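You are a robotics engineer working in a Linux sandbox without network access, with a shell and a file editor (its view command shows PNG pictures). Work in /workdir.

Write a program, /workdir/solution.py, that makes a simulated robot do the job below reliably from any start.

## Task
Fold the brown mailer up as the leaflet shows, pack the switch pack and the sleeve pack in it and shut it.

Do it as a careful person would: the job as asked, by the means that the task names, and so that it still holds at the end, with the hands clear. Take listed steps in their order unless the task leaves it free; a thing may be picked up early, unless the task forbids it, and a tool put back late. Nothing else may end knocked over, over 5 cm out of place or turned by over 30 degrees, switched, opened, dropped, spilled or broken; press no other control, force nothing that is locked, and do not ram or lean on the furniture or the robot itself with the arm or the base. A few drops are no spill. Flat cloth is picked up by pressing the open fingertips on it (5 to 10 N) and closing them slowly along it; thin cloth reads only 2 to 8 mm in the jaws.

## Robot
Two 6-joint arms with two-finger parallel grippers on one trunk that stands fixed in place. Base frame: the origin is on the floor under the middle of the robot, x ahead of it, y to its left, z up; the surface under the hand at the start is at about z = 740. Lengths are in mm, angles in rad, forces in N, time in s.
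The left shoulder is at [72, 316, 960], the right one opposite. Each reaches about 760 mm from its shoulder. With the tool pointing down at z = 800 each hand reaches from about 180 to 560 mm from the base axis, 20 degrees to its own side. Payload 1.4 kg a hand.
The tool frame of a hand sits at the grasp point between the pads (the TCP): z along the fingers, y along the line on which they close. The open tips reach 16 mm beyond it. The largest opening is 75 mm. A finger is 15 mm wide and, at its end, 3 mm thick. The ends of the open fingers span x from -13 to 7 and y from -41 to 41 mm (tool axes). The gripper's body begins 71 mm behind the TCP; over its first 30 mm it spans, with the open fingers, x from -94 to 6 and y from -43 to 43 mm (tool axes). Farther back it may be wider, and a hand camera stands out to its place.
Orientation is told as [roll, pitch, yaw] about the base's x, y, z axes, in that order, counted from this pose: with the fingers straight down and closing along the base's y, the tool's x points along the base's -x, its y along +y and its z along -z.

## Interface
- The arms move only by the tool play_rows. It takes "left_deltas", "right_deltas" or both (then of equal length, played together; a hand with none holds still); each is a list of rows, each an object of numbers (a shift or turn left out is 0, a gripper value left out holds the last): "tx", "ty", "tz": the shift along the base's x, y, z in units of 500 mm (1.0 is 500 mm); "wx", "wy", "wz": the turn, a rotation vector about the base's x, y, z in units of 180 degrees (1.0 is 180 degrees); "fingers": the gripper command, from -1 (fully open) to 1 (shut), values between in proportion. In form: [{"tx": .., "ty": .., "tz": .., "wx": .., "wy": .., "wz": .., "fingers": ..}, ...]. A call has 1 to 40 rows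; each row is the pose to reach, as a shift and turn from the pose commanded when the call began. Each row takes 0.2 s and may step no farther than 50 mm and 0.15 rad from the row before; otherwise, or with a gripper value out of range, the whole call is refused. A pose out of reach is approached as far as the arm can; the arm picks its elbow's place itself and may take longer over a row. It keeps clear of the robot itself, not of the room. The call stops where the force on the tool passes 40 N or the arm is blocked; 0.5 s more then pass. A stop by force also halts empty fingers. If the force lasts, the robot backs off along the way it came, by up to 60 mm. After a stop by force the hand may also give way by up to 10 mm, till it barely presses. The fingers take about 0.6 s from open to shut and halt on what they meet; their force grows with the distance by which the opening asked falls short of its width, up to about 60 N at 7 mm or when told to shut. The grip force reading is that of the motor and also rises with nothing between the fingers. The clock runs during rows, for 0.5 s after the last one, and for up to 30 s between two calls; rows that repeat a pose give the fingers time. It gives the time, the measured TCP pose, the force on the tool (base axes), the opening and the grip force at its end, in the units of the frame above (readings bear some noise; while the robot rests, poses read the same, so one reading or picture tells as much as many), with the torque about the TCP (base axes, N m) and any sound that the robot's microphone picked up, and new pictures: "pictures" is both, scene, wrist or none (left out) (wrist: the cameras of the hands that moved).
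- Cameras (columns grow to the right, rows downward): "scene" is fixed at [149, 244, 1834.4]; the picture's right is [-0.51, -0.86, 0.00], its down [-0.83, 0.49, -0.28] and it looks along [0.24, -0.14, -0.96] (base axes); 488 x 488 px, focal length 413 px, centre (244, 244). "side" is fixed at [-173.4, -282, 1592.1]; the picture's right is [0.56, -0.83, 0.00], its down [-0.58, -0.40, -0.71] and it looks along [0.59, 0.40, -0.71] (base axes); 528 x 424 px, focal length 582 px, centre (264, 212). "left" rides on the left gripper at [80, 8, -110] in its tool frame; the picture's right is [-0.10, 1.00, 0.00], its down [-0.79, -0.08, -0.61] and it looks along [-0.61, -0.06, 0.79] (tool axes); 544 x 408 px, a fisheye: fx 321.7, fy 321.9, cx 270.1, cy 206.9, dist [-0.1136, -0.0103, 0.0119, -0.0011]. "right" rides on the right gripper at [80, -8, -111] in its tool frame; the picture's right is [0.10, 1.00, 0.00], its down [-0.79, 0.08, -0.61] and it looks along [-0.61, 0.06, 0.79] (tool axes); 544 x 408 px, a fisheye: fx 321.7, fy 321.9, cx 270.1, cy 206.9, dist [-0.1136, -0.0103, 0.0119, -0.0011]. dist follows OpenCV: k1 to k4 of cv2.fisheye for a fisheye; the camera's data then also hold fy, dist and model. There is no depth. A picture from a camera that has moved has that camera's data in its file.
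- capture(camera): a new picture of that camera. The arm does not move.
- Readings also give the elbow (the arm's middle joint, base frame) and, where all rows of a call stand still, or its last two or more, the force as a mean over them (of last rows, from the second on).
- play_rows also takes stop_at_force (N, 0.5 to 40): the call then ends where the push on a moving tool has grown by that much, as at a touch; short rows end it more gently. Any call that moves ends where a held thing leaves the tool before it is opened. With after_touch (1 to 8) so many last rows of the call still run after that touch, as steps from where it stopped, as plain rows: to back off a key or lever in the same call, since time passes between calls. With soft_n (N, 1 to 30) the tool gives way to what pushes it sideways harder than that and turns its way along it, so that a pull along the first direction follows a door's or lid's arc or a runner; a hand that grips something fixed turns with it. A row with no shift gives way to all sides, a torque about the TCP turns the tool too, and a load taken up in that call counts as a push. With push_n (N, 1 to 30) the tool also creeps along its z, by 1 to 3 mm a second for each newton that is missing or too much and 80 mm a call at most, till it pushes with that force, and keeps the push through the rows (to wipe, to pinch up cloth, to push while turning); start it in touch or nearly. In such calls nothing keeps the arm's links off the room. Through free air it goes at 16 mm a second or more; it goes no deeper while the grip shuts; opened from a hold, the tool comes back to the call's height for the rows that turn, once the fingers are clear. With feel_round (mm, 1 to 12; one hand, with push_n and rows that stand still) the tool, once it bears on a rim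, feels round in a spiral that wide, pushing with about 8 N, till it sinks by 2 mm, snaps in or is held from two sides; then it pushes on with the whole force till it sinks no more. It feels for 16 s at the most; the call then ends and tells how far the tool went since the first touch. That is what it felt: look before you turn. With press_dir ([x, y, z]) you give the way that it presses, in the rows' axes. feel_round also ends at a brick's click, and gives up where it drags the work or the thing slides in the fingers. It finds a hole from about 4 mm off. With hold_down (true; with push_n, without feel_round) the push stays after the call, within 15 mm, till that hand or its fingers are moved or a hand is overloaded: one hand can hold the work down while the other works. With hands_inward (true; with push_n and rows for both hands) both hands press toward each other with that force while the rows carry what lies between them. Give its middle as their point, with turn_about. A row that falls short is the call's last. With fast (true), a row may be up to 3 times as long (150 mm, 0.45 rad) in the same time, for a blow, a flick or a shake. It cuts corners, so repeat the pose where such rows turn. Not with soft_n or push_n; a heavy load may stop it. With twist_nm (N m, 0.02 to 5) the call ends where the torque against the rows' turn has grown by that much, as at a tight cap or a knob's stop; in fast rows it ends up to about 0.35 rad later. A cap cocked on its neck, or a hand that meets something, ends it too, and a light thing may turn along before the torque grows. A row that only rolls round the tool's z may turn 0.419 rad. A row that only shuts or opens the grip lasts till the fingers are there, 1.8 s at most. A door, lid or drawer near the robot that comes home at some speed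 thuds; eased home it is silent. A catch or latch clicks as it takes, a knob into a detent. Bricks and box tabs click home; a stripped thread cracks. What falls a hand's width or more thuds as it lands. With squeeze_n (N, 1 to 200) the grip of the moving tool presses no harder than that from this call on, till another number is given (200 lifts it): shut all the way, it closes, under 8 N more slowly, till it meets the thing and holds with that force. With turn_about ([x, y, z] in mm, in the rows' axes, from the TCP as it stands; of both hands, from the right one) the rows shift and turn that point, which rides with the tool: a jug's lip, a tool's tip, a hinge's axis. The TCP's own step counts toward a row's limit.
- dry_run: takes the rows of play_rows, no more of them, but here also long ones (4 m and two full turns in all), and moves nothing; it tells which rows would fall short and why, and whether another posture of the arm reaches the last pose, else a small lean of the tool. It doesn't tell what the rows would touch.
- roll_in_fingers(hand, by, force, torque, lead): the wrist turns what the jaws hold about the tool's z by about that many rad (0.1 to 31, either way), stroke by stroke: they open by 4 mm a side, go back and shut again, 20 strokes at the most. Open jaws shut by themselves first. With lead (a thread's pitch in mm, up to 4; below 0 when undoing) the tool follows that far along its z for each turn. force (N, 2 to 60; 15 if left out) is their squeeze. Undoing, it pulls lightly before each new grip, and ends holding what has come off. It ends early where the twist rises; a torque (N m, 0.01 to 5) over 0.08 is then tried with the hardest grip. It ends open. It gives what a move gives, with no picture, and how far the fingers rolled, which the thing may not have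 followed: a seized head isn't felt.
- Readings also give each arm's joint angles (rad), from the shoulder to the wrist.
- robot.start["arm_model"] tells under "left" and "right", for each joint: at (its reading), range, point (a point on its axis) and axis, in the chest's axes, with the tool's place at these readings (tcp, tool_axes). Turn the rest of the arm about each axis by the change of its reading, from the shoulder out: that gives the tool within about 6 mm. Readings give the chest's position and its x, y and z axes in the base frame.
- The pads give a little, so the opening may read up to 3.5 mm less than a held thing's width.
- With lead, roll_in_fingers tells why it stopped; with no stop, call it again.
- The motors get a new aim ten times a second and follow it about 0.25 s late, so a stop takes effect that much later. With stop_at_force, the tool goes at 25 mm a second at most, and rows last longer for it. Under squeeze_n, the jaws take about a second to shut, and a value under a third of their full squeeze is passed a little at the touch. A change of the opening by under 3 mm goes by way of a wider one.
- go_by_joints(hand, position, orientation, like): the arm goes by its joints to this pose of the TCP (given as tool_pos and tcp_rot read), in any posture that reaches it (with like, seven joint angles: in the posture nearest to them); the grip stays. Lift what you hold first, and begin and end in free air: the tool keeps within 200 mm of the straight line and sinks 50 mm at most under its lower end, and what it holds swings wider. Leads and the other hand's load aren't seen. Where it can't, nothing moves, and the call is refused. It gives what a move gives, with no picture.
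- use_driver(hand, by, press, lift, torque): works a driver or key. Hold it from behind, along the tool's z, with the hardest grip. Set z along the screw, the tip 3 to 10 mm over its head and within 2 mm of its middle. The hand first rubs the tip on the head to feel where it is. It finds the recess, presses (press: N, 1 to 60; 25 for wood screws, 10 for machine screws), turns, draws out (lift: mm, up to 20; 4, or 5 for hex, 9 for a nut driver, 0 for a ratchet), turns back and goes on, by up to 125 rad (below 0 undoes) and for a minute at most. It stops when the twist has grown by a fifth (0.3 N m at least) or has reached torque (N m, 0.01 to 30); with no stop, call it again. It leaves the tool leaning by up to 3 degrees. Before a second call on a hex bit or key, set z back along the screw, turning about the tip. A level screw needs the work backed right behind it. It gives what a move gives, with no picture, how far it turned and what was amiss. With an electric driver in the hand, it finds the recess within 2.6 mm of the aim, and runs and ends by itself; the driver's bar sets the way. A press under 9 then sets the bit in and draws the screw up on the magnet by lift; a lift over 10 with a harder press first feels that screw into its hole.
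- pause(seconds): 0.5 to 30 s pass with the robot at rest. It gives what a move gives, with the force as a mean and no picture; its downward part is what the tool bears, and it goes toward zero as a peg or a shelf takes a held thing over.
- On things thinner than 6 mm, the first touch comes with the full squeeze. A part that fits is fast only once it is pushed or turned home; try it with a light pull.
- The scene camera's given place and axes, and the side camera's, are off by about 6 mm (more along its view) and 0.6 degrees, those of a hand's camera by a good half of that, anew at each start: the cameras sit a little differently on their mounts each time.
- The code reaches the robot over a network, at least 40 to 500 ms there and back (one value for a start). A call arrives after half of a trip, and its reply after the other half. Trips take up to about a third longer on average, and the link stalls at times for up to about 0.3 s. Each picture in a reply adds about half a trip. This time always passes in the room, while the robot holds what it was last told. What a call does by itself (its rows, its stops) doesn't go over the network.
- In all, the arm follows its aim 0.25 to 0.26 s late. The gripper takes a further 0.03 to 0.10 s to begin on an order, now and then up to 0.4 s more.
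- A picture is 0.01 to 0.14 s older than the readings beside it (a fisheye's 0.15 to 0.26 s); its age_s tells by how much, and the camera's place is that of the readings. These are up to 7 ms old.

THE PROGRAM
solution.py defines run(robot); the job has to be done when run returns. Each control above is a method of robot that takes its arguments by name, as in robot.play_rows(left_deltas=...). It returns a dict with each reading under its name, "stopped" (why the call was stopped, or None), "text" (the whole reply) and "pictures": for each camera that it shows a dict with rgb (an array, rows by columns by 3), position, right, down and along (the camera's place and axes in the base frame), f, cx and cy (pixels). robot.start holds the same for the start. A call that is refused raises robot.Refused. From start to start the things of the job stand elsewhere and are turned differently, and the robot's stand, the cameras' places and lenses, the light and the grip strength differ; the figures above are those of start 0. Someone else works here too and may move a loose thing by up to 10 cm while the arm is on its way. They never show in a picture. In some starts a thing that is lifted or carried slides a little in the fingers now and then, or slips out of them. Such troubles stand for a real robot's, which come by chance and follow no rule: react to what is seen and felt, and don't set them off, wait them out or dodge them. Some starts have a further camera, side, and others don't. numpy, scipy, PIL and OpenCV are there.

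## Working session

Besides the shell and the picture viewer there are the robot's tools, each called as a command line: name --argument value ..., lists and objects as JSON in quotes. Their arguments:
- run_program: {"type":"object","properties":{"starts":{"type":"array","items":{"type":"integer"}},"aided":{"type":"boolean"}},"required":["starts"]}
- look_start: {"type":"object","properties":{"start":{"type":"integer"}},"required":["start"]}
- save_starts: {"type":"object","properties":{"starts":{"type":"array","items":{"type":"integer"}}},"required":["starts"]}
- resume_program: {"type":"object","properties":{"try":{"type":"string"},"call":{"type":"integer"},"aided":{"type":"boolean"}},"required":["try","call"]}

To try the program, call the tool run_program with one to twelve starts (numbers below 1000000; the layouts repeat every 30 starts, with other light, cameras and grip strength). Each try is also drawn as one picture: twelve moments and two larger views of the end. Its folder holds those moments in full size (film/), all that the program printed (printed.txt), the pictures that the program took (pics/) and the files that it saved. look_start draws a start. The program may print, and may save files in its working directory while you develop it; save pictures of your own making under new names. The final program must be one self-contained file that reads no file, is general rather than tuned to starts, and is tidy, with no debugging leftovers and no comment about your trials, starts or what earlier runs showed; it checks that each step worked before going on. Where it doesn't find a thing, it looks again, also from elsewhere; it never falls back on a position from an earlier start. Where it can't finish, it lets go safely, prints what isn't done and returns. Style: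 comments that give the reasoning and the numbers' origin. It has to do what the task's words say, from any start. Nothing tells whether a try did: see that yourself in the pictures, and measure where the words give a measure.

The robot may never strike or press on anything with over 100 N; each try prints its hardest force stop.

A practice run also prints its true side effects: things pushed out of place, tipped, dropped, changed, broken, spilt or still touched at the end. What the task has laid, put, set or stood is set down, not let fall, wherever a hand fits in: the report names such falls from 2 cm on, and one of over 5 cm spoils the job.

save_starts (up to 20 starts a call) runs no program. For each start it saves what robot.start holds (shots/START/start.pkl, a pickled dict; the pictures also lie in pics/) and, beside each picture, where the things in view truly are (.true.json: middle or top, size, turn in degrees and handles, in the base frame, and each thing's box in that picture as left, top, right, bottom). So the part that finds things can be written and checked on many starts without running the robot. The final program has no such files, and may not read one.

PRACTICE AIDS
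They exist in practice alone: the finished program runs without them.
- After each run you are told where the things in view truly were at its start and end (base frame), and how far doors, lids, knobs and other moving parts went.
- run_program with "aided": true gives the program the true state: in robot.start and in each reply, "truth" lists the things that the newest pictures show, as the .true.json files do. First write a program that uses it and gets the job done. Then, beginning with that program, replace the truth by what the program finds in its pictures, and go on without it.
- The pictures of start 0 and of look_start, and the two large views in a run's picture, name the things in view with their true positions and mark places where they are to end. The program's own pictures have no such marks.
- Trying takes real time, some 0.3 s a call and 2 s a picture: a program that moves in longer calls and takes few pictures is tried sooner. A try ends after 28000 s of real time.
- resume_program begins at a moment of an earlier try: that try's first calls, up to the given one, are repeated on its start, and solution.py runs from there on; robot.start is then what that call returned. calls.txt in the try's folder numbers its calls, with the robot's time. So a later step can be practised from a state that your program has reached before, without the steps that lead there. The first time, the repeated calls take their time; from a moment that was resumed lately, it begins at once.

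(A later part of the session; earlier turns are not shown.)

```bash
cd /workdir; cat src/c_world.py src/e_setup.py
```

```text
class View:
    """One picture with its lens and its place as the robot gives it."""

    def __init__(self, name, pic):
        self.name = name
        self.rgb = np.ascontiguousarray(pic["rgb"]).astype(np.uint8)
        u, _, vt = np.linalg.svd(np.array([pic["right"], pic["down"], pic["along"]], float).T)
        self.given = pose(u @ vt, pic["position"])
        self.f = np.array([pic["f"], pic.get("fy", pic["f"])], float)
        self.c = np.array([pic["cx"], pic["cy"]], float)
        self.dist = np.array(pic["dist"], float) if pic.get("model") == "fisheye" else None
        self.soft = cv2.GaussianBlur(self.rgb.astype(np.float32), (0, 0), 0.7)
        self.hidden = np.ones(self.rgb.shape[:2], np.uint8)
        self.hidden[3:-3, 3:-3] = 0
        if self.dist is not None:
            rows, cols = np.indices(self.hidden.shape)
            self.hidden[np.hypot(cols - self.c[0], rows - self.c[1]) > 0.885 * self.f[0]] = 1
        self.joints = self.strain = None

    def project(self, T, points):
        P = (np.asarray(points, float) - T[:3, 3]) @ T[:3, :3]
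        if self.dist is None:
            return P[..., :2] / np.maximum(P[..., 2:], 1.0) * self.f + self.c
        r = np.maximum(np.hypot(P[..., 0], P[..., 1]), 1e-9)
        t = np.arctan2(r, P[..., 2])
        return P[..., :2] * (t * np.polyval([*self.dist[::-1], 1], t * t) / r)[..., None] * self.f + self.c

    def sample(self, pixels):
        g = pixels.astype(np.float32)
        return (cv2.remap(self.soft, g[..., 0], g[..., 1], cv2.INTER_LINEAR),
                cv2.remap(self.hidden, g[..., 0], g[..., 1], cv2.INTER_NEAREST, borderValue=1) == 0)

    def plan(self, T, xs, ys, z):
        """The level plane at height z as a picture with rows along x, and where it is in sight."""
        gx, gy = np.meshgrid(xs, ys, indexing="ij")
        return self.sample(self.project(T, np.stack([gx, gy, np.full(gx.shape, z)], -1)))

    def hide(self, T, solids, margin):
        mask = np.zeros_like(self.hidden)
        for solid in solids:
            ahead = solid[(solid - T[:3, 3]) @ T[:3, 2] > 5]
            if len(ahead) > 2:
                cv2.fillConvexPoly(mask, cv2.convexHull(self.project(T, ahead).astype(np.int32)), 1)
        self.hidden |= cv2.dilate(mask, np.ones((2 * margin + 1,) * 2, np.uint8))


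def finger_tips(view, mount, opening):
    """The pixels of the two open fingertips in their own hand's picture, or None."""
    tips = []
    along, across = np.arange(-45, 30, 0.25), np.arange(-30, 30, 0.25)
    for s in (1, -1):
        p = np.array([5, s * (opening / 2 + 1), 16.0])
        a, b = view.project(mount, [p, p - 10 * Z])
        d = unit(a - b)
        n = np.array([-d[1], d[0]])
        im = view.sample(a + along[:, None, None] * d + across[None, :, None] * n)[0].mean(2)
        level = (np.percentile(im[:60], 20) + np.median(im[120:])) / 2
        for _ in range(2):
            blobs = ndimage.label(im < level)[0]
            root = blobs[20][blobs[20] > 0]
            if not len(root):
                return None
            finger = blobs == np.bincount(root).argmax()
            end = np.flatnonzero(finger.any(1)).max()
            if not 50 < end < 280 or finger[end - 16].sum() > 50:
                return None
            middle = np.nonzero(finger[end - 16:])[1].mean()
            level = (im[end - 30, int(middle)] + im[end + 14, int(middle)]) / 2
        tips.append(a + along[end] * d + (across[0] + middle * 0.25) * n)
    return np.array(tips)


def first_hits(F, eye, points):
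    """For the rays from eye through points: where (1 is at the point) they meet each panel, else infinity."""
    R, o = F[:, :3, :3], F[:, :3, 3]
    e = np.einsum("pi,pij->pj", eye - o, R)
    d = (points - eye) @ R
    t = -e[:, 2:] / np.where(abs(d[..., 2]) < 1e-6, 1e-6, d[..., 2])
    inside = panel_at(e[:, None, :2] + t[..., None] * d[..., :2]) == np.arange(len(F))[:, None]
    return np.where(inside & (t > 0), t, np.inf)


class World:
    """All that is estimated from pictures, as one Gaussian."""
    ARM = np.r_[1.0, 1.2, 1.2, 2.2, 2.2, 2.8, [0.9] * 3, [5.0] * 3, 0.07, 0.4, [0.3] * 3, [0.25] * 3]
    FIXED = np.r_[6.0, 6.0, 12.0, [0.6] * 3]
    AT = {"left": slice(0, 20), "right": slice(20, 40), "scene": slice(40, 46), "side": slice(46, 52)}
    BOX = ["x", "y", "z", "roll", "pitch", "yaw"] + NAMES[1:]
    INDEX = {name: 52 + i for i, name in enumerate(BOX)}

    def __init__(self):
        spread = np.r_[self.ARM, self.ARM, self.FIXED, self.FIXED, 15, 15, 0.1, 0.03, 0.03, 4, [0.1] * 16]
        self.x, self.P = np.zeros(len(spread)), np.diag(spread ** 2)
        self["z"] = TABLE + HALF
        self.mount = {}

    def __getitem__(self, name):
        return self.x[self.INDEX[name]]

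    def __setitem__(self, name, value):
        self.x[self.INDEX[name]] = value

    def spread(self, name):
        return np.sqrt(self.P[self.INDEX[name], self.INDEX[name]])

    def expect(self, **beliefs):
        """Forget what was known of these values: name=(value, spread)."""
        for name, (value, spread) in beliefs.items():
            i = self.INDEX[name]
            self.P[i] = self.P[:, i] = 0
            self.x[i], self.P[i, i] = value, spread ** 2

    def loosen(self, mm=0.0, **spreads):
        for name, spread in {"x": mm, "y": mm, "yaw": mm / 2, **spreads}.items():
            self.P[self.INDEX[name], self.INDEX[name]] += spread ** 2

    def floor(self):
        b = self.x[52:58]
        return pose(turn(Z, b[5]) @ from_rotvec(rad([b[3], b[4], 0])), b[:3])

    def ground(self):
        """The mailer's axes, level, with the origin on the table under the middle of its floor."""
        return pose(turn(Z, self["yaw"]), (self["x"], self["y"], TABLE))

    def panels(self, **angles):
        return frames(self.floor(), {**dict(zip(NAMES[1:], self.x[58:])), **angles})

    def _base(self, hand, a):
        foot, R = np.array([60, 300 * SIGN[hand], 920.0]), from_rotvec(rad(a[6:9]))
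        return pose(R, foot - R @ foot + a[9:12])

    @staticmethod
    def _joint_error(hand, a, q, strain):
        torque = weight_torques(hand, chain(hand, q)) + STIFF * strain
        return rad(a[:6] - (0.12 + a[12]) * np.clip(torque / (STIFF * DRAG), -1, 1)
                   - (1 + a[13]) * torque * (0.04, 0.04, 0.04, 0.1, 0.1, 0.1))

    def tool(self, hand, q, strain, a=None):
        """Where the TCP truly is when the joints read q and trail their command by strain."""
        a = self.x[self.AT[hand]] if a is None else a
        return self._base(hand, a) @ chain(hand, q + self._joint_error(hand, a, q, strain))[-1]

    def true_joints(self, hand, T):
        return joints_for(hand, inv(self._base(hand, self.x[self.AT[hand]])) @ T)

    def reading_for(self, hand, q, strain):
        return q - self._joint_error(hand, self.x[self.AT[hand]], q, strain)

    def camera(self, view, a=None):
        a = self.x[self.AT[view.name]] if a is None else a
        if view.name not in HANDS:
            return view.given @ pose(from_rotvec(rad(a[3:])), a[:3])
        R = from_rotvec(rad(a[14:17]))
        return (self.tool(view.name, view.joints, view.strain, a) @ pose(R, TIP - R @ TIP + a[17:20])
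                @ self.mount[view.name])

    def _camera_slopes(self, view):
        """Shift and turn (own axes) of the camera for each unit of its parameters and of this picture's jitter."""
        a, back = self.x[self.AT[view.name]], inv(self.camera(view))
        moved = [back @ self.camera(view, a + 0.01 * e) for e in np.eye(len(a))]
        slopes = np.array([[*D[:3, 3], D[2, 1], D[0, 2], D[1, 0]] for D in moved]).T * 100
        if view.name not in HANDS:
            return slopes, np.diag([0.05] * 3 + [2e-4] * 3)
        loose = 1 + 0.5 * abs(view.strain * STIFF).max()
        return slopes, np.diag([0.35] * 3 + [rad(0.09)] * 3) * loose

    def rim_in(self, view, T):
        """The rim points that this view shows: indices, places, pixels, outward normals, and which have card behind."""
        F = np.array(list(self.panels().values()))
        R, eye = F[RIM_PANEL, :3, :3], T[:3, 3]
        p = np.einsum("nij,nj->ni", R, RIM_AT) + F[RIM_PANEL, :3, 3]
        t, face = np.einsum("nij,nj->ni", R, RIM_ALONG), R[:, :, 2]
        out = np.cross(t, face)
        k = np.cross(t, p - eye)
        far = np.linalg.norm(p - eye, axis=1)
        across = np.linalg.norm(k, axis=1)
        k *= (np.sign((k * out).sum(1)) / np.maximum(across, 1e-6))[:, None]
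        crease = RIM_NEXT != 255
        p = p + HALF * np.where(crease[:, None], k, np.sign((k * face).sum(1))[:, None] * face)
        pixel = far / view.f[0]
        hits = first_hits(F, eye, p + k * (2.5 * pixel)[:, None]).min(0)
        covered = first_hits(F, eye, p - k * (2.0 * pixel)[:, None])
        covered[RIM_PANEL, np.arange(len(p))] = np.inf
        covered[RIM_NEXT[crease], np.flatnonzero(crease)] = np.inf
        open_ = np.isinf(hits)
        keep = (across > 0.25 * far) & (open_ | ((hits - 1) * far > 6) & ((covered.min(0) - 1) * far > -4))
        uv = view.project(T, p)
        keep &= view.sample(uv[None])[1][0] & ((p - eye) @ T[:3, 2] > 20)
        i = np.flatnonzero(keep)
        p, uv = p[i], uv[i]
        grad = np.stack([view.project(T, p + 0.01 * e) - uv for e in np.eye(3)], 2) * 100
        along = np.einsum("nij,nj->ni", grad, t[i])
        normal = np.c_[along[:, 1], -along[:, 0]] / np.linalg.norm(along, axis=1)[:, None]
        normal *= np.sign(np.einsum("ni,nij,nj->n", normal, grad, k[i]))[:, None]
        return i, p, uv, normal, np.einsum("ni,nij->nj", normal, grad), open_[i]

    def _box_slopes(self, panel, p, g):
        F = self.panels()
        M = F["floor"]
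        moment = np.cross(p - M[:3, 3], g) * rad(1)
        J = np.zeros((len(p), 22))
        J[:, :3], J[:, 3:6] = g, moment @ np.c_[M[:3, :2], Z]
        for j, name in enumerate(NAMES[1:]):
            _, at, axis, _ = PANELS[name]
            on = CARRIES[j + 1, panel]
            J[on, 6 + j] = np.cross(p[on] - apply(F[name], (*at, 0)), g[on]) @ (F[name][:3, :3] @ axis) * rad(1)
        return J

    def fit(self, views, rounds=7, inner=False):
        """Pull the model's rim onto the edges in these pictures; gives the share of the rim that lies on one."""
        n, x0 = len(self.x), self.x.copy()
        size = n + 6 * len(views)
        C = np.eye(size)
        C[:n, :n] = self.P
        prior, d = np.linalg.inv(C), np.zeros(size)
        slopes = [self._camera_slopes(v) for v in views]
        wide = C
        for turn_ in range(rounds):
            Js, offsets, widths, found, panels = [], [], [], [], []
            for j, (view, (slope, jitter)) in enumerate(zip(views, slopes)):
                own = slice(n + 6 * j, n + 6 * j + 6)
                e = jitter @ d[own]
                T = view.T = self.camera(view) @ pose(from_rotvec(e[3:]), e[:3])
                i, p, uv, normal, g, open_ = self.rim_in(view, T)
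                if not inner:
                    i, p, uv, normal, g, open_ = (a[open_] for a in (i, p, uv, normal, g, open_))
                if not len(i):
                    continue
                Jc = -np.c_[g @ T[:3, :3], np.cross(p - T[:3, 3], g) @ T[:3, :3]]
                J = np.zeros((len(i), size))
                J[:, self.AT[view.name]], J[:, own] = Jc @ slope, Jc @ jitter
                J[:, 52:n] = self._box_slopes(RIM_PANEL[i], p, g)
                width = np.clip(2.5 * np.sqrt(((J @ wide) * J).sum(1)), 3, 45)
                offset, ok = find_edges(view, uv, normal, width, open_)
                Js.append(J), offsets.append(offset), widths.append(width), found.append(ok * np.where(open_, 1, .3))
                panels.append(RIM_PANEL[i])
                view.marks = uv, normal, offset, ok, open_
            if not Js:
                self.x = x0
                return 0.0
            J, r, width, ok, panel = map(np.concatenate, (Js, offsets, widths, found, panels))
            step = np.zeros(size)
            for k in range(5):
                scale = np.maximum(0.8, width / (2 + 2 * k))
                w = ok / (1 + ((r - J @ step) / scale) ** 2) ** (1 + (k > 1)) / (1.5 * scale) ** 2
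                H = prior + J.T @ (J * w[:, None])
                step = np.linalg.solve(H, J.T @ (w * r) - prior @ d)
            d += step
            self.x = x0 + d[:n]
            C = np.linalg.inv(H)
            wide = 0.35 * wide + 0.65 * C
        self.P = (C[:n, :n] + C[:n, :n].T) / 2
        good = (ok > 0) & (abs(r - J @ step) < 1.5)
        self.support = {name: (int(good[panel == i].sum()), int((panel == i).sum())) for i, name in enumerate(NAMES)}
        return good.mean()


def _carries(upper, name):
    return name is not None and (name == upper or _carries(upper, PANELS[name][0]))


CARRIES = np.array([[_carries(a, b) for b in NAMES] for a in NAMES])


def edge_strength(view, uv, normal, steps, open_):
    colour, seen = view.sample(uv[:, None] + steps[None, :, None] * normal[:, None])
    brown, light = colour[..., 0] - colour[..., 1], colour.mean(2)
    level = light.mean(1, keepdims=True) + 20
    return np.where(open_[:, None], brown[:, :-2] - brown[:, 2:], abs(light[:, :-2] - light[:, 2:])) / level * seen[:, 1:-1]


def find_edges(view, uv, normal, width, open_):
    """How far along each normal the nearest good edge lies (pixels), and whether there is one."""
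    reach = int(np.ceil(width.max())) + 2
    steps = np.arange(-reach, reach + 1.0)
    strength, steps = edge_strength(view, uv, normal, steps, open_), steps[1:-1]
    near = np.clip(1 - 0.5 * (steps / width[:, None]) ** 2, 0, 1) * (abs(steps) <= width[:, None])
    peak = (strength[:, 1:-1] >= strength[:, :-2]) & (strength[:, 1:-1] >= strength[:, 2:])
    score = (strength * near)[:, 1:-1] * peak
    j, rows = score.argmax(1) + 1, np.arange(len(uv))
    a, b, c = strength[rows, j - 1], strength[rows, j], strength[rows, j + 1]
    return steps[j] + np.clip(0.5 * (a - c) / np.minimum(a - 2 * b + c, -1e-6), -1, 1), score.max(1) > 0.05


def find_blank(view, T):
    """The flat blank's place and turn in a picture of the whole table, and how well it matches (1 is fully)."""
    cell = 5.0
    xs, ys = np.arange(-150, 1000, cell), np.arange(-700, 700, cell)
    colour, seen = view.plan(T, xs, ys, TABLE + 2 * HALF)
    brown = (colour[..., 0] - colour[..., 1]) / (colour.mean(2) + 10)
    middle = seen & (abs(xs - 480) < 200)[:, None] & (abs(ys - 50) < 400)
    low, high = np.percentile(brown[middle], (20, 92))
    card = (np.clip(((brown - low) / (high - low) - 0.6) * 5, -1, 1) * seen).astype(np.float32)
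    grid = np.stack(np.meshgrid(*[np.arange(-300, 301, cell)] * 2, indexing="ij"), -1)
    best = (-1,)
    for yaw in range(-270, 90, 4):
        shape = (panel_at(grid @ turn(Z, yaw)[:2, :2]) != 255).astype(np.float32)
        pattern = 2 * shape - cv2.dilate(shape, np.ones((7, 7), np.uint8))
        _, score, _, (col, row) = cv2.minMaxLoc(cv2.matchTemplate(card, pattern, cv2.TM_CCORR))
        best = max(best, (score / abs(pattern).sum(), xs[row] + 300, ys[col] + 300, yaw))
    return best


class Setup(Rig):
    def rest_pose(self, arm):
        s = SIGN[arm.hand]
        return grip_pose((300, s * 400, 920), s * 10, 15)

    def park(self, *arms, opening=None):
        self.play({arm: arm.swing(self.rest_pose(arm), opening) for arm in arms or self.arms.values()})

    def find_mailer(self):
        self.park(opening=75)
        self.views = [self.view(name) for name in self.fixed]
        score, *place = find_blank(self.views[0], self.views[0].T)
        if score < 0.6:
            raise Trouble("the flat mailer is not to be seen")
        self.world["x"], self.world["y"], self.world["yaw"] = place
        self.world.fit(self.views[:1], rounds=10)
        self.overview = self.views

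    def seat_camera(self, arm):
        """Find how the hand's camera sits on its mount from where it sees the two open fingertips."""
        view, mount = self.view(arm.hand), self.given_mount[arm.hand]
        tips = finger_tips(view, mount, 75)
        if tips is None:
            return False
        model = [(5, s * 38.5, 15.5) for s in (1, -1)]
        fit = optimize.least_squares(lambda d: (view.project(mount @ pose(None, d), model) - tips).ravel(), np.zeros(3))
        if abs(fit.fun).max() > 2 or abs(fit.x).max() > 16:
            return False
        self.world.mount[arm.hand] = mount @ pose(None, fit.x)
        self.views = [view]
        return True

    def calibrate(self, arm):
        s, world = SIGN[arm.hand], self.world
        middle = apply(world.ground(), (0, 45, 0))
        away = middle - (60, 300 * s, TABLE)
        bearing = deg(np.arctan2(away[1], away[0]))
        seated = False
        for back, height, yaw, lean, spin in ((20, 110, 0, 15, 0), (30, 70, 0, 10, 70), (0, 60, -50, 40, 30),
                                              (-40, 60, 0, 45, 0), (20, 60, 45, 35, -50), (60, 50, 0, 0, -75)):
            for more in range(0, 40, 4):
                T = grip_pose(middle - (back + more) * unit(away) + height * Z, bearing + s * yaw, lean + more, s * spin)
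                if arm.room(T) > 0.2:
                    break
            self.swing(arm, T, 0 if seated else 75)
            if seated:
                share = self.look(arm.hand, rounds=10)
            elif self.seat_camera(arm):
                seated, share = True, world.fit(self.views, rounds=12)
            else:
                continue
            self.report("cal", share)
        if not seated:
            raise Trouble(f"the {arm.hand} hand's camera does not show its fingertips")
        arm.goal = arm.now()
        self.park(arm)
```

```bash
cd /workdir; cat src/d_rig.py
```

```text
class Trouble(Exception):
    """A step did not work."""


# Boxes round the upper arm, the forearm and the two wrist links: link, lower corner, upper corner.
ARM_BOXES = ((1, (-40, -45, -40), (40, 45, 305)), (2, (-40, -40, 20), (280, 40, 100)),
             (3, (-32, -33, -32), (105, 33, 94)), (4, (-32, -32, -32), (70, 32, 40)))


def lattice(low, high, step=1e9):
    """Points all through a box, its corners at least."""
    axes = [np.linspace(a, b, 2 + int((b - a) / step)) for a, b in zip(low, high)]
    return np.stack(np.meshgrid(*axes, indexing="ij"), -1).reshape(-1, 3)


def arm_solids(links):
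    return [apply(links[k], lattice(low, high)) for k, low, high in ARM_BOXES]


def crust(solids):
    """Points on and between the corners of these solids."""
    solids, s = np.array(solids), np.array([0, 0.25, 0.5])[:, None]
    return (solids[:, :, None, None] * s + solids[:, None, :, None] * (1 - s)).reshape(-1, 3)


@functools.lru_cache(None)
def hand_planes(opening):
    planes = [np.unique(ConvexHull(solid).equations.round(4), axis=0) for solid in hand_solids(opening)]
    return np.array([np.resize(p, (10, 4)) for p in planes])


class Arm:
    """One arm: its last readings and the pose that it was last told."""
    load = None     # what it carries: that thing's pose in the tool frame and its half sizes

    def __init__(self, hand, world, start):
        self.hand, self.world = hand, world
        self.told = read_pose(start, hand)
        self.lag = np.zeros(6)
        self.trim = np.zeros(6)
        self.force = np.zeros(3)
        self.read(start)
        self.goal = self.now()

    def read(self, reply):
        self.q = read_joints(reply, self.hand)
        self.opening = reply[self.hand + "_opening"]
        self.felt = np.array(reply[self.hand + "_ft_force"], float)

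    def strain(self):
        q = joints_for(self.hand, self.told)
        return np.zeros(6) if q is None else q - self.q

    def now(self):
        return self.world.tool(self.hand, self.q, self.strain())

    def tip(self):
        return apply(self.now(), TIP)

    def miss(self):
        return self.tip() - apply(self.goal, TIP)

    def solids(self):
        return list(apply(self.now(), hand_solids(self.opening))) + arm_solids(chain(self.hand, self.q))

    def room(self, T):
        """How far (rad) the joints stay from their ends at this pose; below 0 out of reach."""
        q = self.world.true_joints(self.hand, T)
        if q is None:
            return -1.0
        q = q - rad(self.world.x[World.AT[self.hand]][:6])
        return min((q - LIMITS[:, 0]).min(), (LIMITS[:, 1] - q).min())

    def clearance(self, T, openings, points):
        """How far the arm at T and its load stay from these points, the table and the robot's own mount."""
        q = self.world.true_joints(self.hand, T)
        if q is None:
            return -99.0
        links = chain(self.hand, q)
        links = T @ inv(links[-1]) @ np.array(links)
        corners = np.array([*apply(T, hand_solids(max(openings))), *arm_solids(links)[2:]])
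        p = crust(corners[10:])
        gaps = [corners[..., 2].min() - TABLE, np.maximum(p[:, 0] - 160, abs(p[:, 2] - 865) - 35).min()]
        p = apply(inv(T), points)
        p = p[(abs(p - (7, 0, -92)) < (140, 100, 148)).all(1)]
        for planes in map(hand_planes, openings) if len(p) else ():
            gaps.append((planes[..., :3] @ p.T + planes[..., 3:]).max(1).min())
        high = points[points[:, 2] > TABLE + 50]
        boxes = [(links[k], lower, upper, high) for k, lower, upper in ARM_BOXES[1:] if len(high)]
        if self.load is not None:
            seat, half = self.load
            boxes.append((T @ seat, -half, half, points))
            gaps.append(apply(T @ seat, lattice(-half, half))[:, 2].min() - TABLE)
        for frame, lower, upper, near in boxes:
            p = apply(inv(frame), near)
            gaps.append(np.maximum(lower - p, p - upper).max(1).min())
        return min(gaps)

    def order(self, T, force):
        """The pose to command so that the tool comes to T and pushes with this force."""
        q, before = self.world.true_joints(self.hand, T), self.world.true_joints(self.hand, self.goal)
        if q is None:
            raise Trouble(f"the {self.hand} hand can't reach {T[:3, 3].round()}")
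        if before is not None:
            self.lag = np.clip(self.lag + (q - before) / rad(0.15), -1, 1)
        links = chain(self.hand, q)
        J = jacobian(self.hand, links, apply(T, TIP))
        bend = J @ force / STIFF
        # The robot calls the arm blocked when it trails its command by some 12 cm: push less than that takes.
        bend /= max(1, np.linalg.norm(bend @ J) / 0.1)
        strain = bend + SAG * weight_torques(self.hand, links) / STIFF + DRAG * self.lag
        self.goal, self.force = T, np.array(force, float)
        q = self.world.reading_for(self.hand, q, strain) + strain + self.trim
        inside = np.clip(q, LIMITS[:, 0] + 0.02, LIMITS[:, 1] - 0.02)
        if abs(inside - q).max() > 0.12:
            raise Trouble(f"the {self.hand} arm can't take the posture {q.round(2)} for {T[:3, 3].round()}")
        return chain(self.hand, inside)[-1]

    def line(self, *stops, speed=80.0):
        """Rows (pose, force, opening) that take the fingertip straight from stop to stop at this speed (mm/s)."""
        rows, A, before = [], self.goal @ pose(None, TIP), self.force
        for stop in stops:
            stop = stop if isinstance(stop, dict) else {"to": stop}
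            B = stop["to"] @ pose(None, TIP) if "to" in stop else A
            force = np.array(stop.get("force", (0, 0, 0)), float)
            step = stop.get("speed", speed) * 0.2
            n = int(np.ceil(max(stop.get("rows", 1), np.linalg.norm(B[:3, 3] - A[:3, 3]) / step,
                                np.linalg.norm(rotvec(B[:3, :3] @ A[:3, :3].T)) / 0.11,
                                np.linalg.norm(force - before) / 4)))
            rows += [(between(A, B, k / n) @ pose(None, -TIP), before + (force - before) * k / n, stop.get("open"))
                     for k in range(1, n + 1)]
            A, before = B, force
        return rows

    def swing(self, T, opening=None, start=None):
        """Rows for a long move through free air, straight in the joints so that all of it is in reach."""
        start = self.goal if start is None else start
        a, b = self.world.true_joints(self.hand, start), self.world.true_joints(self.hand, T)
        if a is None or b is None:
            raise Trouble(f"the {self.hand} hand can't reach {T[:3, 3].round()}")
        base = T @ inv(chain(self.hand, b)[-1])
        low = min(apply(start, TIP)[2], apply(T, TIP)[2])
        rows, last = [], start
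        for s in np.linspace(0, 1, 2 + int(abs(b - a).sum() / 0.03))[1:]:
            P = base @ chain(self.hand, a + s * (b - a))[-1]
            if (s == 1 or np.linalg.norm(P[:3, 3] - last[:3, 3]) > 33
                    or np.trace(P[:3, :3] @ last[:3, :3].T) < 1 + 2 * np.cos(0.11)):
                last = P.copy()
                P[2, 3] += max(0, low - apply(P, TIP)[2])
                rows.append((P if self.room(P) > 0.02 else last, np.zeros(3), opening))
        return rows


class Rig:
    """The robot, seen through the calibration."""

    def __init__(self, robot):
        self.robot, self.world = robot, World()
        self.arms = {h: Arm(h, self.world, robot.start) for h in HANDS}
        self.left, self.right = self.arms.values()
        self.fixed = [c for c in ("scene", "side") if c in robot.start["pictures"]]
        self.given_mount = {h: inv(read_pose(robot.start, h)) @ View(h, robot.start["pictures"][h]).given
                            for h in HANDS}
        self.world.mount = dict(self.given_mount)
        self.heard, self.things = "", {}

    def play(self, plans, **options):
        """Play the rows of one arm or of both ({arm: rows}); the shorter plan waits at its end."""
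        count = max(len(rows) for rows in plans.values())
        before = {arm: (arm.goal, arm.force, arm.lag) for arm in plans}
        try:
            steps = [{arm: (arm.order(T, force), opening) for arm, plan in plans.items()
                      for T, force, opening in [plan[min(k, len(plan) - 1)]]} for k in range(count)]
        except Trouble:
            for arm in plans:
                arm.goal, arm.force, arm.lag = before[arm]
            raise
        held = {arm: (arm.told, None) for arm in self.arms.values() if arm not in plans}
        for _ in range(4):
            steps, why = self._play_steps(steps, options)
            if not why:
                return
            # A fingertip that skips on the table trips the force limit for an instant; that drops the
            # commands of both hands. With no load left, the rest of the move is taken up again.
            if "limit" not in why or max(np.linalg.norm(arm.felt) for arm in self.arms.values()) > 25:
                break
            steps = [{**{arm: (arm.told, None) for arm in plans}, **held}] + [{**held, **step} for step in steps]
        for arm in self.arms.values():
            arm.goal, arm.force, arm.lag = arm.now(), np.zeros(3), np.zeros(6)
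        raise Trouble(why)

    def _play_steps(self, steps, options):
        """Send the commands in calls of 40 rows; gives those that are left after a stop, and its reason."""
        fine, last = [], {arm: arm.told for arm in steps[0]}
        for step in steps:
            parts = int(np.ceil(max(max(np.linalg.norm(T[:3, 3] - last[a][:3, 3]) / 49, 0.5,
                                        np.linalg.norm(rotvec(T[:3, :3] @ last[a][:3, :3].T)) / 0.147)
                                    for a, (T, _) in step.items())))
            fine += [{a: (between(last[a], T, j / parts), opening) for a, (T, opening) in step.items()}
                     for j in range(1, parts + 1)]
            last = {a: T for a, (T, _) in step.items()}
        for k in range(0, len(fine), 40):
            why = self._send(fine[k:k + 40], options)
            if why:
                row = re.search(r"row (\d+)", why)
                return fine[k + (max(int(row[1]) - 2, 0) if row else 0):], why
        return [], None

    def _send(self, steps, options):
        call = {}
        for arm in steps[0]:
            rows = call[arm.hand + "_deltas"] = []
            for T, opening in (step[arm] for step in steps):
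                change = np.r_[(T[:3, 3] - arm.told[:3, 3]) / 500, rotvec(T[:3, :3] @ arm.told[:3, :3].T) / np.pi]
                rows.append(dict(zip(("tx", "ty", "tz", "wx", "wy", "wz"), map(float, change))))
                if opening is not None:
                    rows[-1]["fingers"] = float(1 - opening / 37.5)
        reply = self.robot.play_rows(**call, **options)
        self.heard += reply["text"]
        why = reply["stopped"] or next((line for line in reply["text"].split("\n") if "out of reach" in line), None)
        for arm in self.arms.values():
            arm.read(reply)
            if reply["stopped"] or why and arm in steps[-1]:
                arm.told = read_pose(reply, arm.hand)
            elif arm in steps[-1]:
                arm.told = steps[-1][arm][0]
        return why

    def move(self, arm, *stops, speed=80.0, **options):
        self.play({arm: arm.line(*stops, speed=speed)}, **options)

    def swing(self, arm, T, opening=None):
        self.play({arm: arm.swing(T, opening)})

    def obstacles(self, arm):
        """Points on all that this arm must keep off: the mailer, the other things and the other arm."""
        F = self.world.panels()
        other = self.right if arm is self.left else self.left
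        return np.concatenate([apply(F[name], SKIN[name]) for name in NAMES] + list(self.things.values())
                              + [np.unique((crust(other.solids()) / 8).round(), axis=0) * 8])

    def route(self, arm, T, opening=None):
        """Rows to T that keep clear of everything: two trees of postures grow from the ends till they meet."""
        if arm.room(T) < -0.05:
            raise Trouble(f"the {arm.hand} hand can't reach {T[:3, 3].round()}")
        points, ends = self.obstacles(arm), [self.world.true_joints(arm.hand, E) for E in (arm.goal, T)]
        widths = {round(arm.opening), round(arm.opening if opening is None else opening)}
        base = T @ inv(chain(arm.hand, ends[1])[-1])
        tight = [(apply(E, TIP), arm.clearance(E, widths, points)) for E in (arm.goal, T)]
        lever = np.array([400, 350, 350, 250, 200, 130])    # about the mm that the hand goes for each rad

        def far(a, b):
            return np.linalg.norm((a - b) * lever, axis=-1)

        def check(q):
            """The pose, its room, and what that lacks of 20 mm (the arm cuts corners), or less near a tight end."""
            P = base @ chain(arm.hand, q)[-1]
            free = arm.clearance(P, widths, points)
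            return P, free, min(20, *(g + 0.12 * np.linalg.norm(apply(P, TIP) - p) for p, g in tight)) - free

        def reach(a, b, slack):
            """The postures on the straight way from a towards b, as far as it is free."""
            way, free = [a], 0
            while far(way[-1], b) > 0.01:
                q = way[-1] + (b - way[-1]) * min(1, np.clip(free - 10, 12, 45) / far(way[-1], b))
                _, free, lack = check(q)
                if lack > slack:
                    break
                way.append(q)
            return way

        def grow(tree, target, slack):
            nearest = int(far(np.array([path[-1] for path in tree]), target).argmin())
            way = reach(tree[nearest][-1], target, slack)
            tree += [tree[nearest] + [q] for q in way[1:]]
            return tree[-1 if len(way) > 1 else nearest]
        trees, dice = [[[q]] for q in ends], np.random.default_rng(0)
        shifts = np.array([(0, 0, 0), (0, 0, 60), (0, 70, 20), (-60, 0, 30), (-30, 60, 120)]) * (1, SIGN[arm.hand], 1)
        first = [self.world.true_joints(arm.hand, pose(None, d) @ E) for d in shifts for E in (arm.goal, T)]
        for k in range(1200):
            slack = min(2 + k / 40, 11)
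            target = first[k] if k < len(first) else None
            if target is None:
                target = (ends[k % 2] + (ends[1 - k % 2] - ends[k % 2]) * dice.random()
                          + dice.normal(0, (0.4, 0.5, 0.5, 0.4, 0.3, 0.3)))
            if k > 1:
                target = np.clip(target, LIMITS[:, 0] + 0.12, LIMITS[:, 1] - 0.12)
            one = grow(trees[k % 2], target, slack)
            other = grow(trees[1 - k % 2], one[-1], slack)
            if far(one[-1], other[-1]) <= 0.01:
                break
        else:
            raise Trouble(f"the {arm.hand} hand finds no clear way to {T[:3, 3].round()}")
        way = (one + other[-2::-1])[::-1 if k % 2 else 1]
        for _ in range(8 * (len(way) - 2)):
            i, j = sorted(dice.integers(0, len(way) - 1, 2))
            a, b = (way[n] + (way[n + 1] - way[n]) * dice.choice(ways) for n, ways in ((i, (0, 0.5)), (j, (0.5, 1))))
            if i < j and far(reach(a, b, slack / 2)[-1], b) <= 0.01:
                way = way[:i + 1] + [a, b] + way[j + 1:]
                way = way[:1] + [q for p, q in zip(way, way[1:]) if far(p, q) > 0.01]
        # 170 mm/s in the open, and half of that where there is little room.
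        rows, step = [], 17
        for a, b in zip(way, way[1:]):
            while far(a, b) > 0.01:
                a = a + (b - a) * min(1, step / far(a, b))
                P, free, _ = check(a)
                rows.append((P, np.zeros(3), opening))
                step = 34 if free > 35 else 17
        return rows or [(T, np.zeros(3), opening)]

    def travel(self, arm, T, opening=None):
        self.play({arm: self.route(arm, T, opening)})

    def settle(self, *arms, within=1.0):
        """Nudge free arms on till their fingertips are where they should be."""
        for _ in range(3):
            off = [arm for arm in arms if np.linalg.norm(arm.miss()) > within]
            if not off:
                break
            for arm in off:
                short = self.world.true_joints(arm.hand, arm.goal) - self.world.true_joints(arm.hand, arm.now())
                lag = np.clip(arm.lag + short / rad(0.15), -1, 1)
                arm.trim = np.clip(arm.trim + short * (0.8 - 0.2 * abs(lag - arm.lag)), -0.02, 0.02)
                arm.lag = lag
            self.play({arm: [(arm.goal, arm.force, None)] for arm in off})

    def wait(self, seconds):
        while seconds > 0:
            self.robot.pause(seconds=min(seconds, 30))
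            seconds -= 30

    def view(self, name):
        view = View(name, self.robot.capture(camera=name)["pictures"][name])
        if name in HANDS:
            arm = self.arms[name]
            q = joints_for(name, view.given @ inv(self.given_mount[name]))
            arm.q = arm.q if q is None else q
            view.joints, view.strain = arm.q, arm.strain()
        view.T = self.world.camera(view)
        for arm in self.arms.values():
            if arm.hand == name:
                view.hide(self.world.mount[name], hand_solids(arm.opening)[:11], 5)
            else:
                view.hide(view.T, arm.solids(), 6 if name in HANDS else 3)
        return view

    def look(self, *cameras, **options):
        self.views = [self.view(name) for name in cameras]
        return self.world.fit(self.views, **options)


def grip_pose(point, yaw=0.0, lean=0.0, spin=0.0, at=TIP):
    """The tool pose with its point `at` on `point`: spun about the fingers, which then lean towards `yaw`."""
    R = turn(Z, yaw) @ turn(Y, -lean) @ turn(Z, spin) @ DOWN
    return pose(R, point - R @ at)
```

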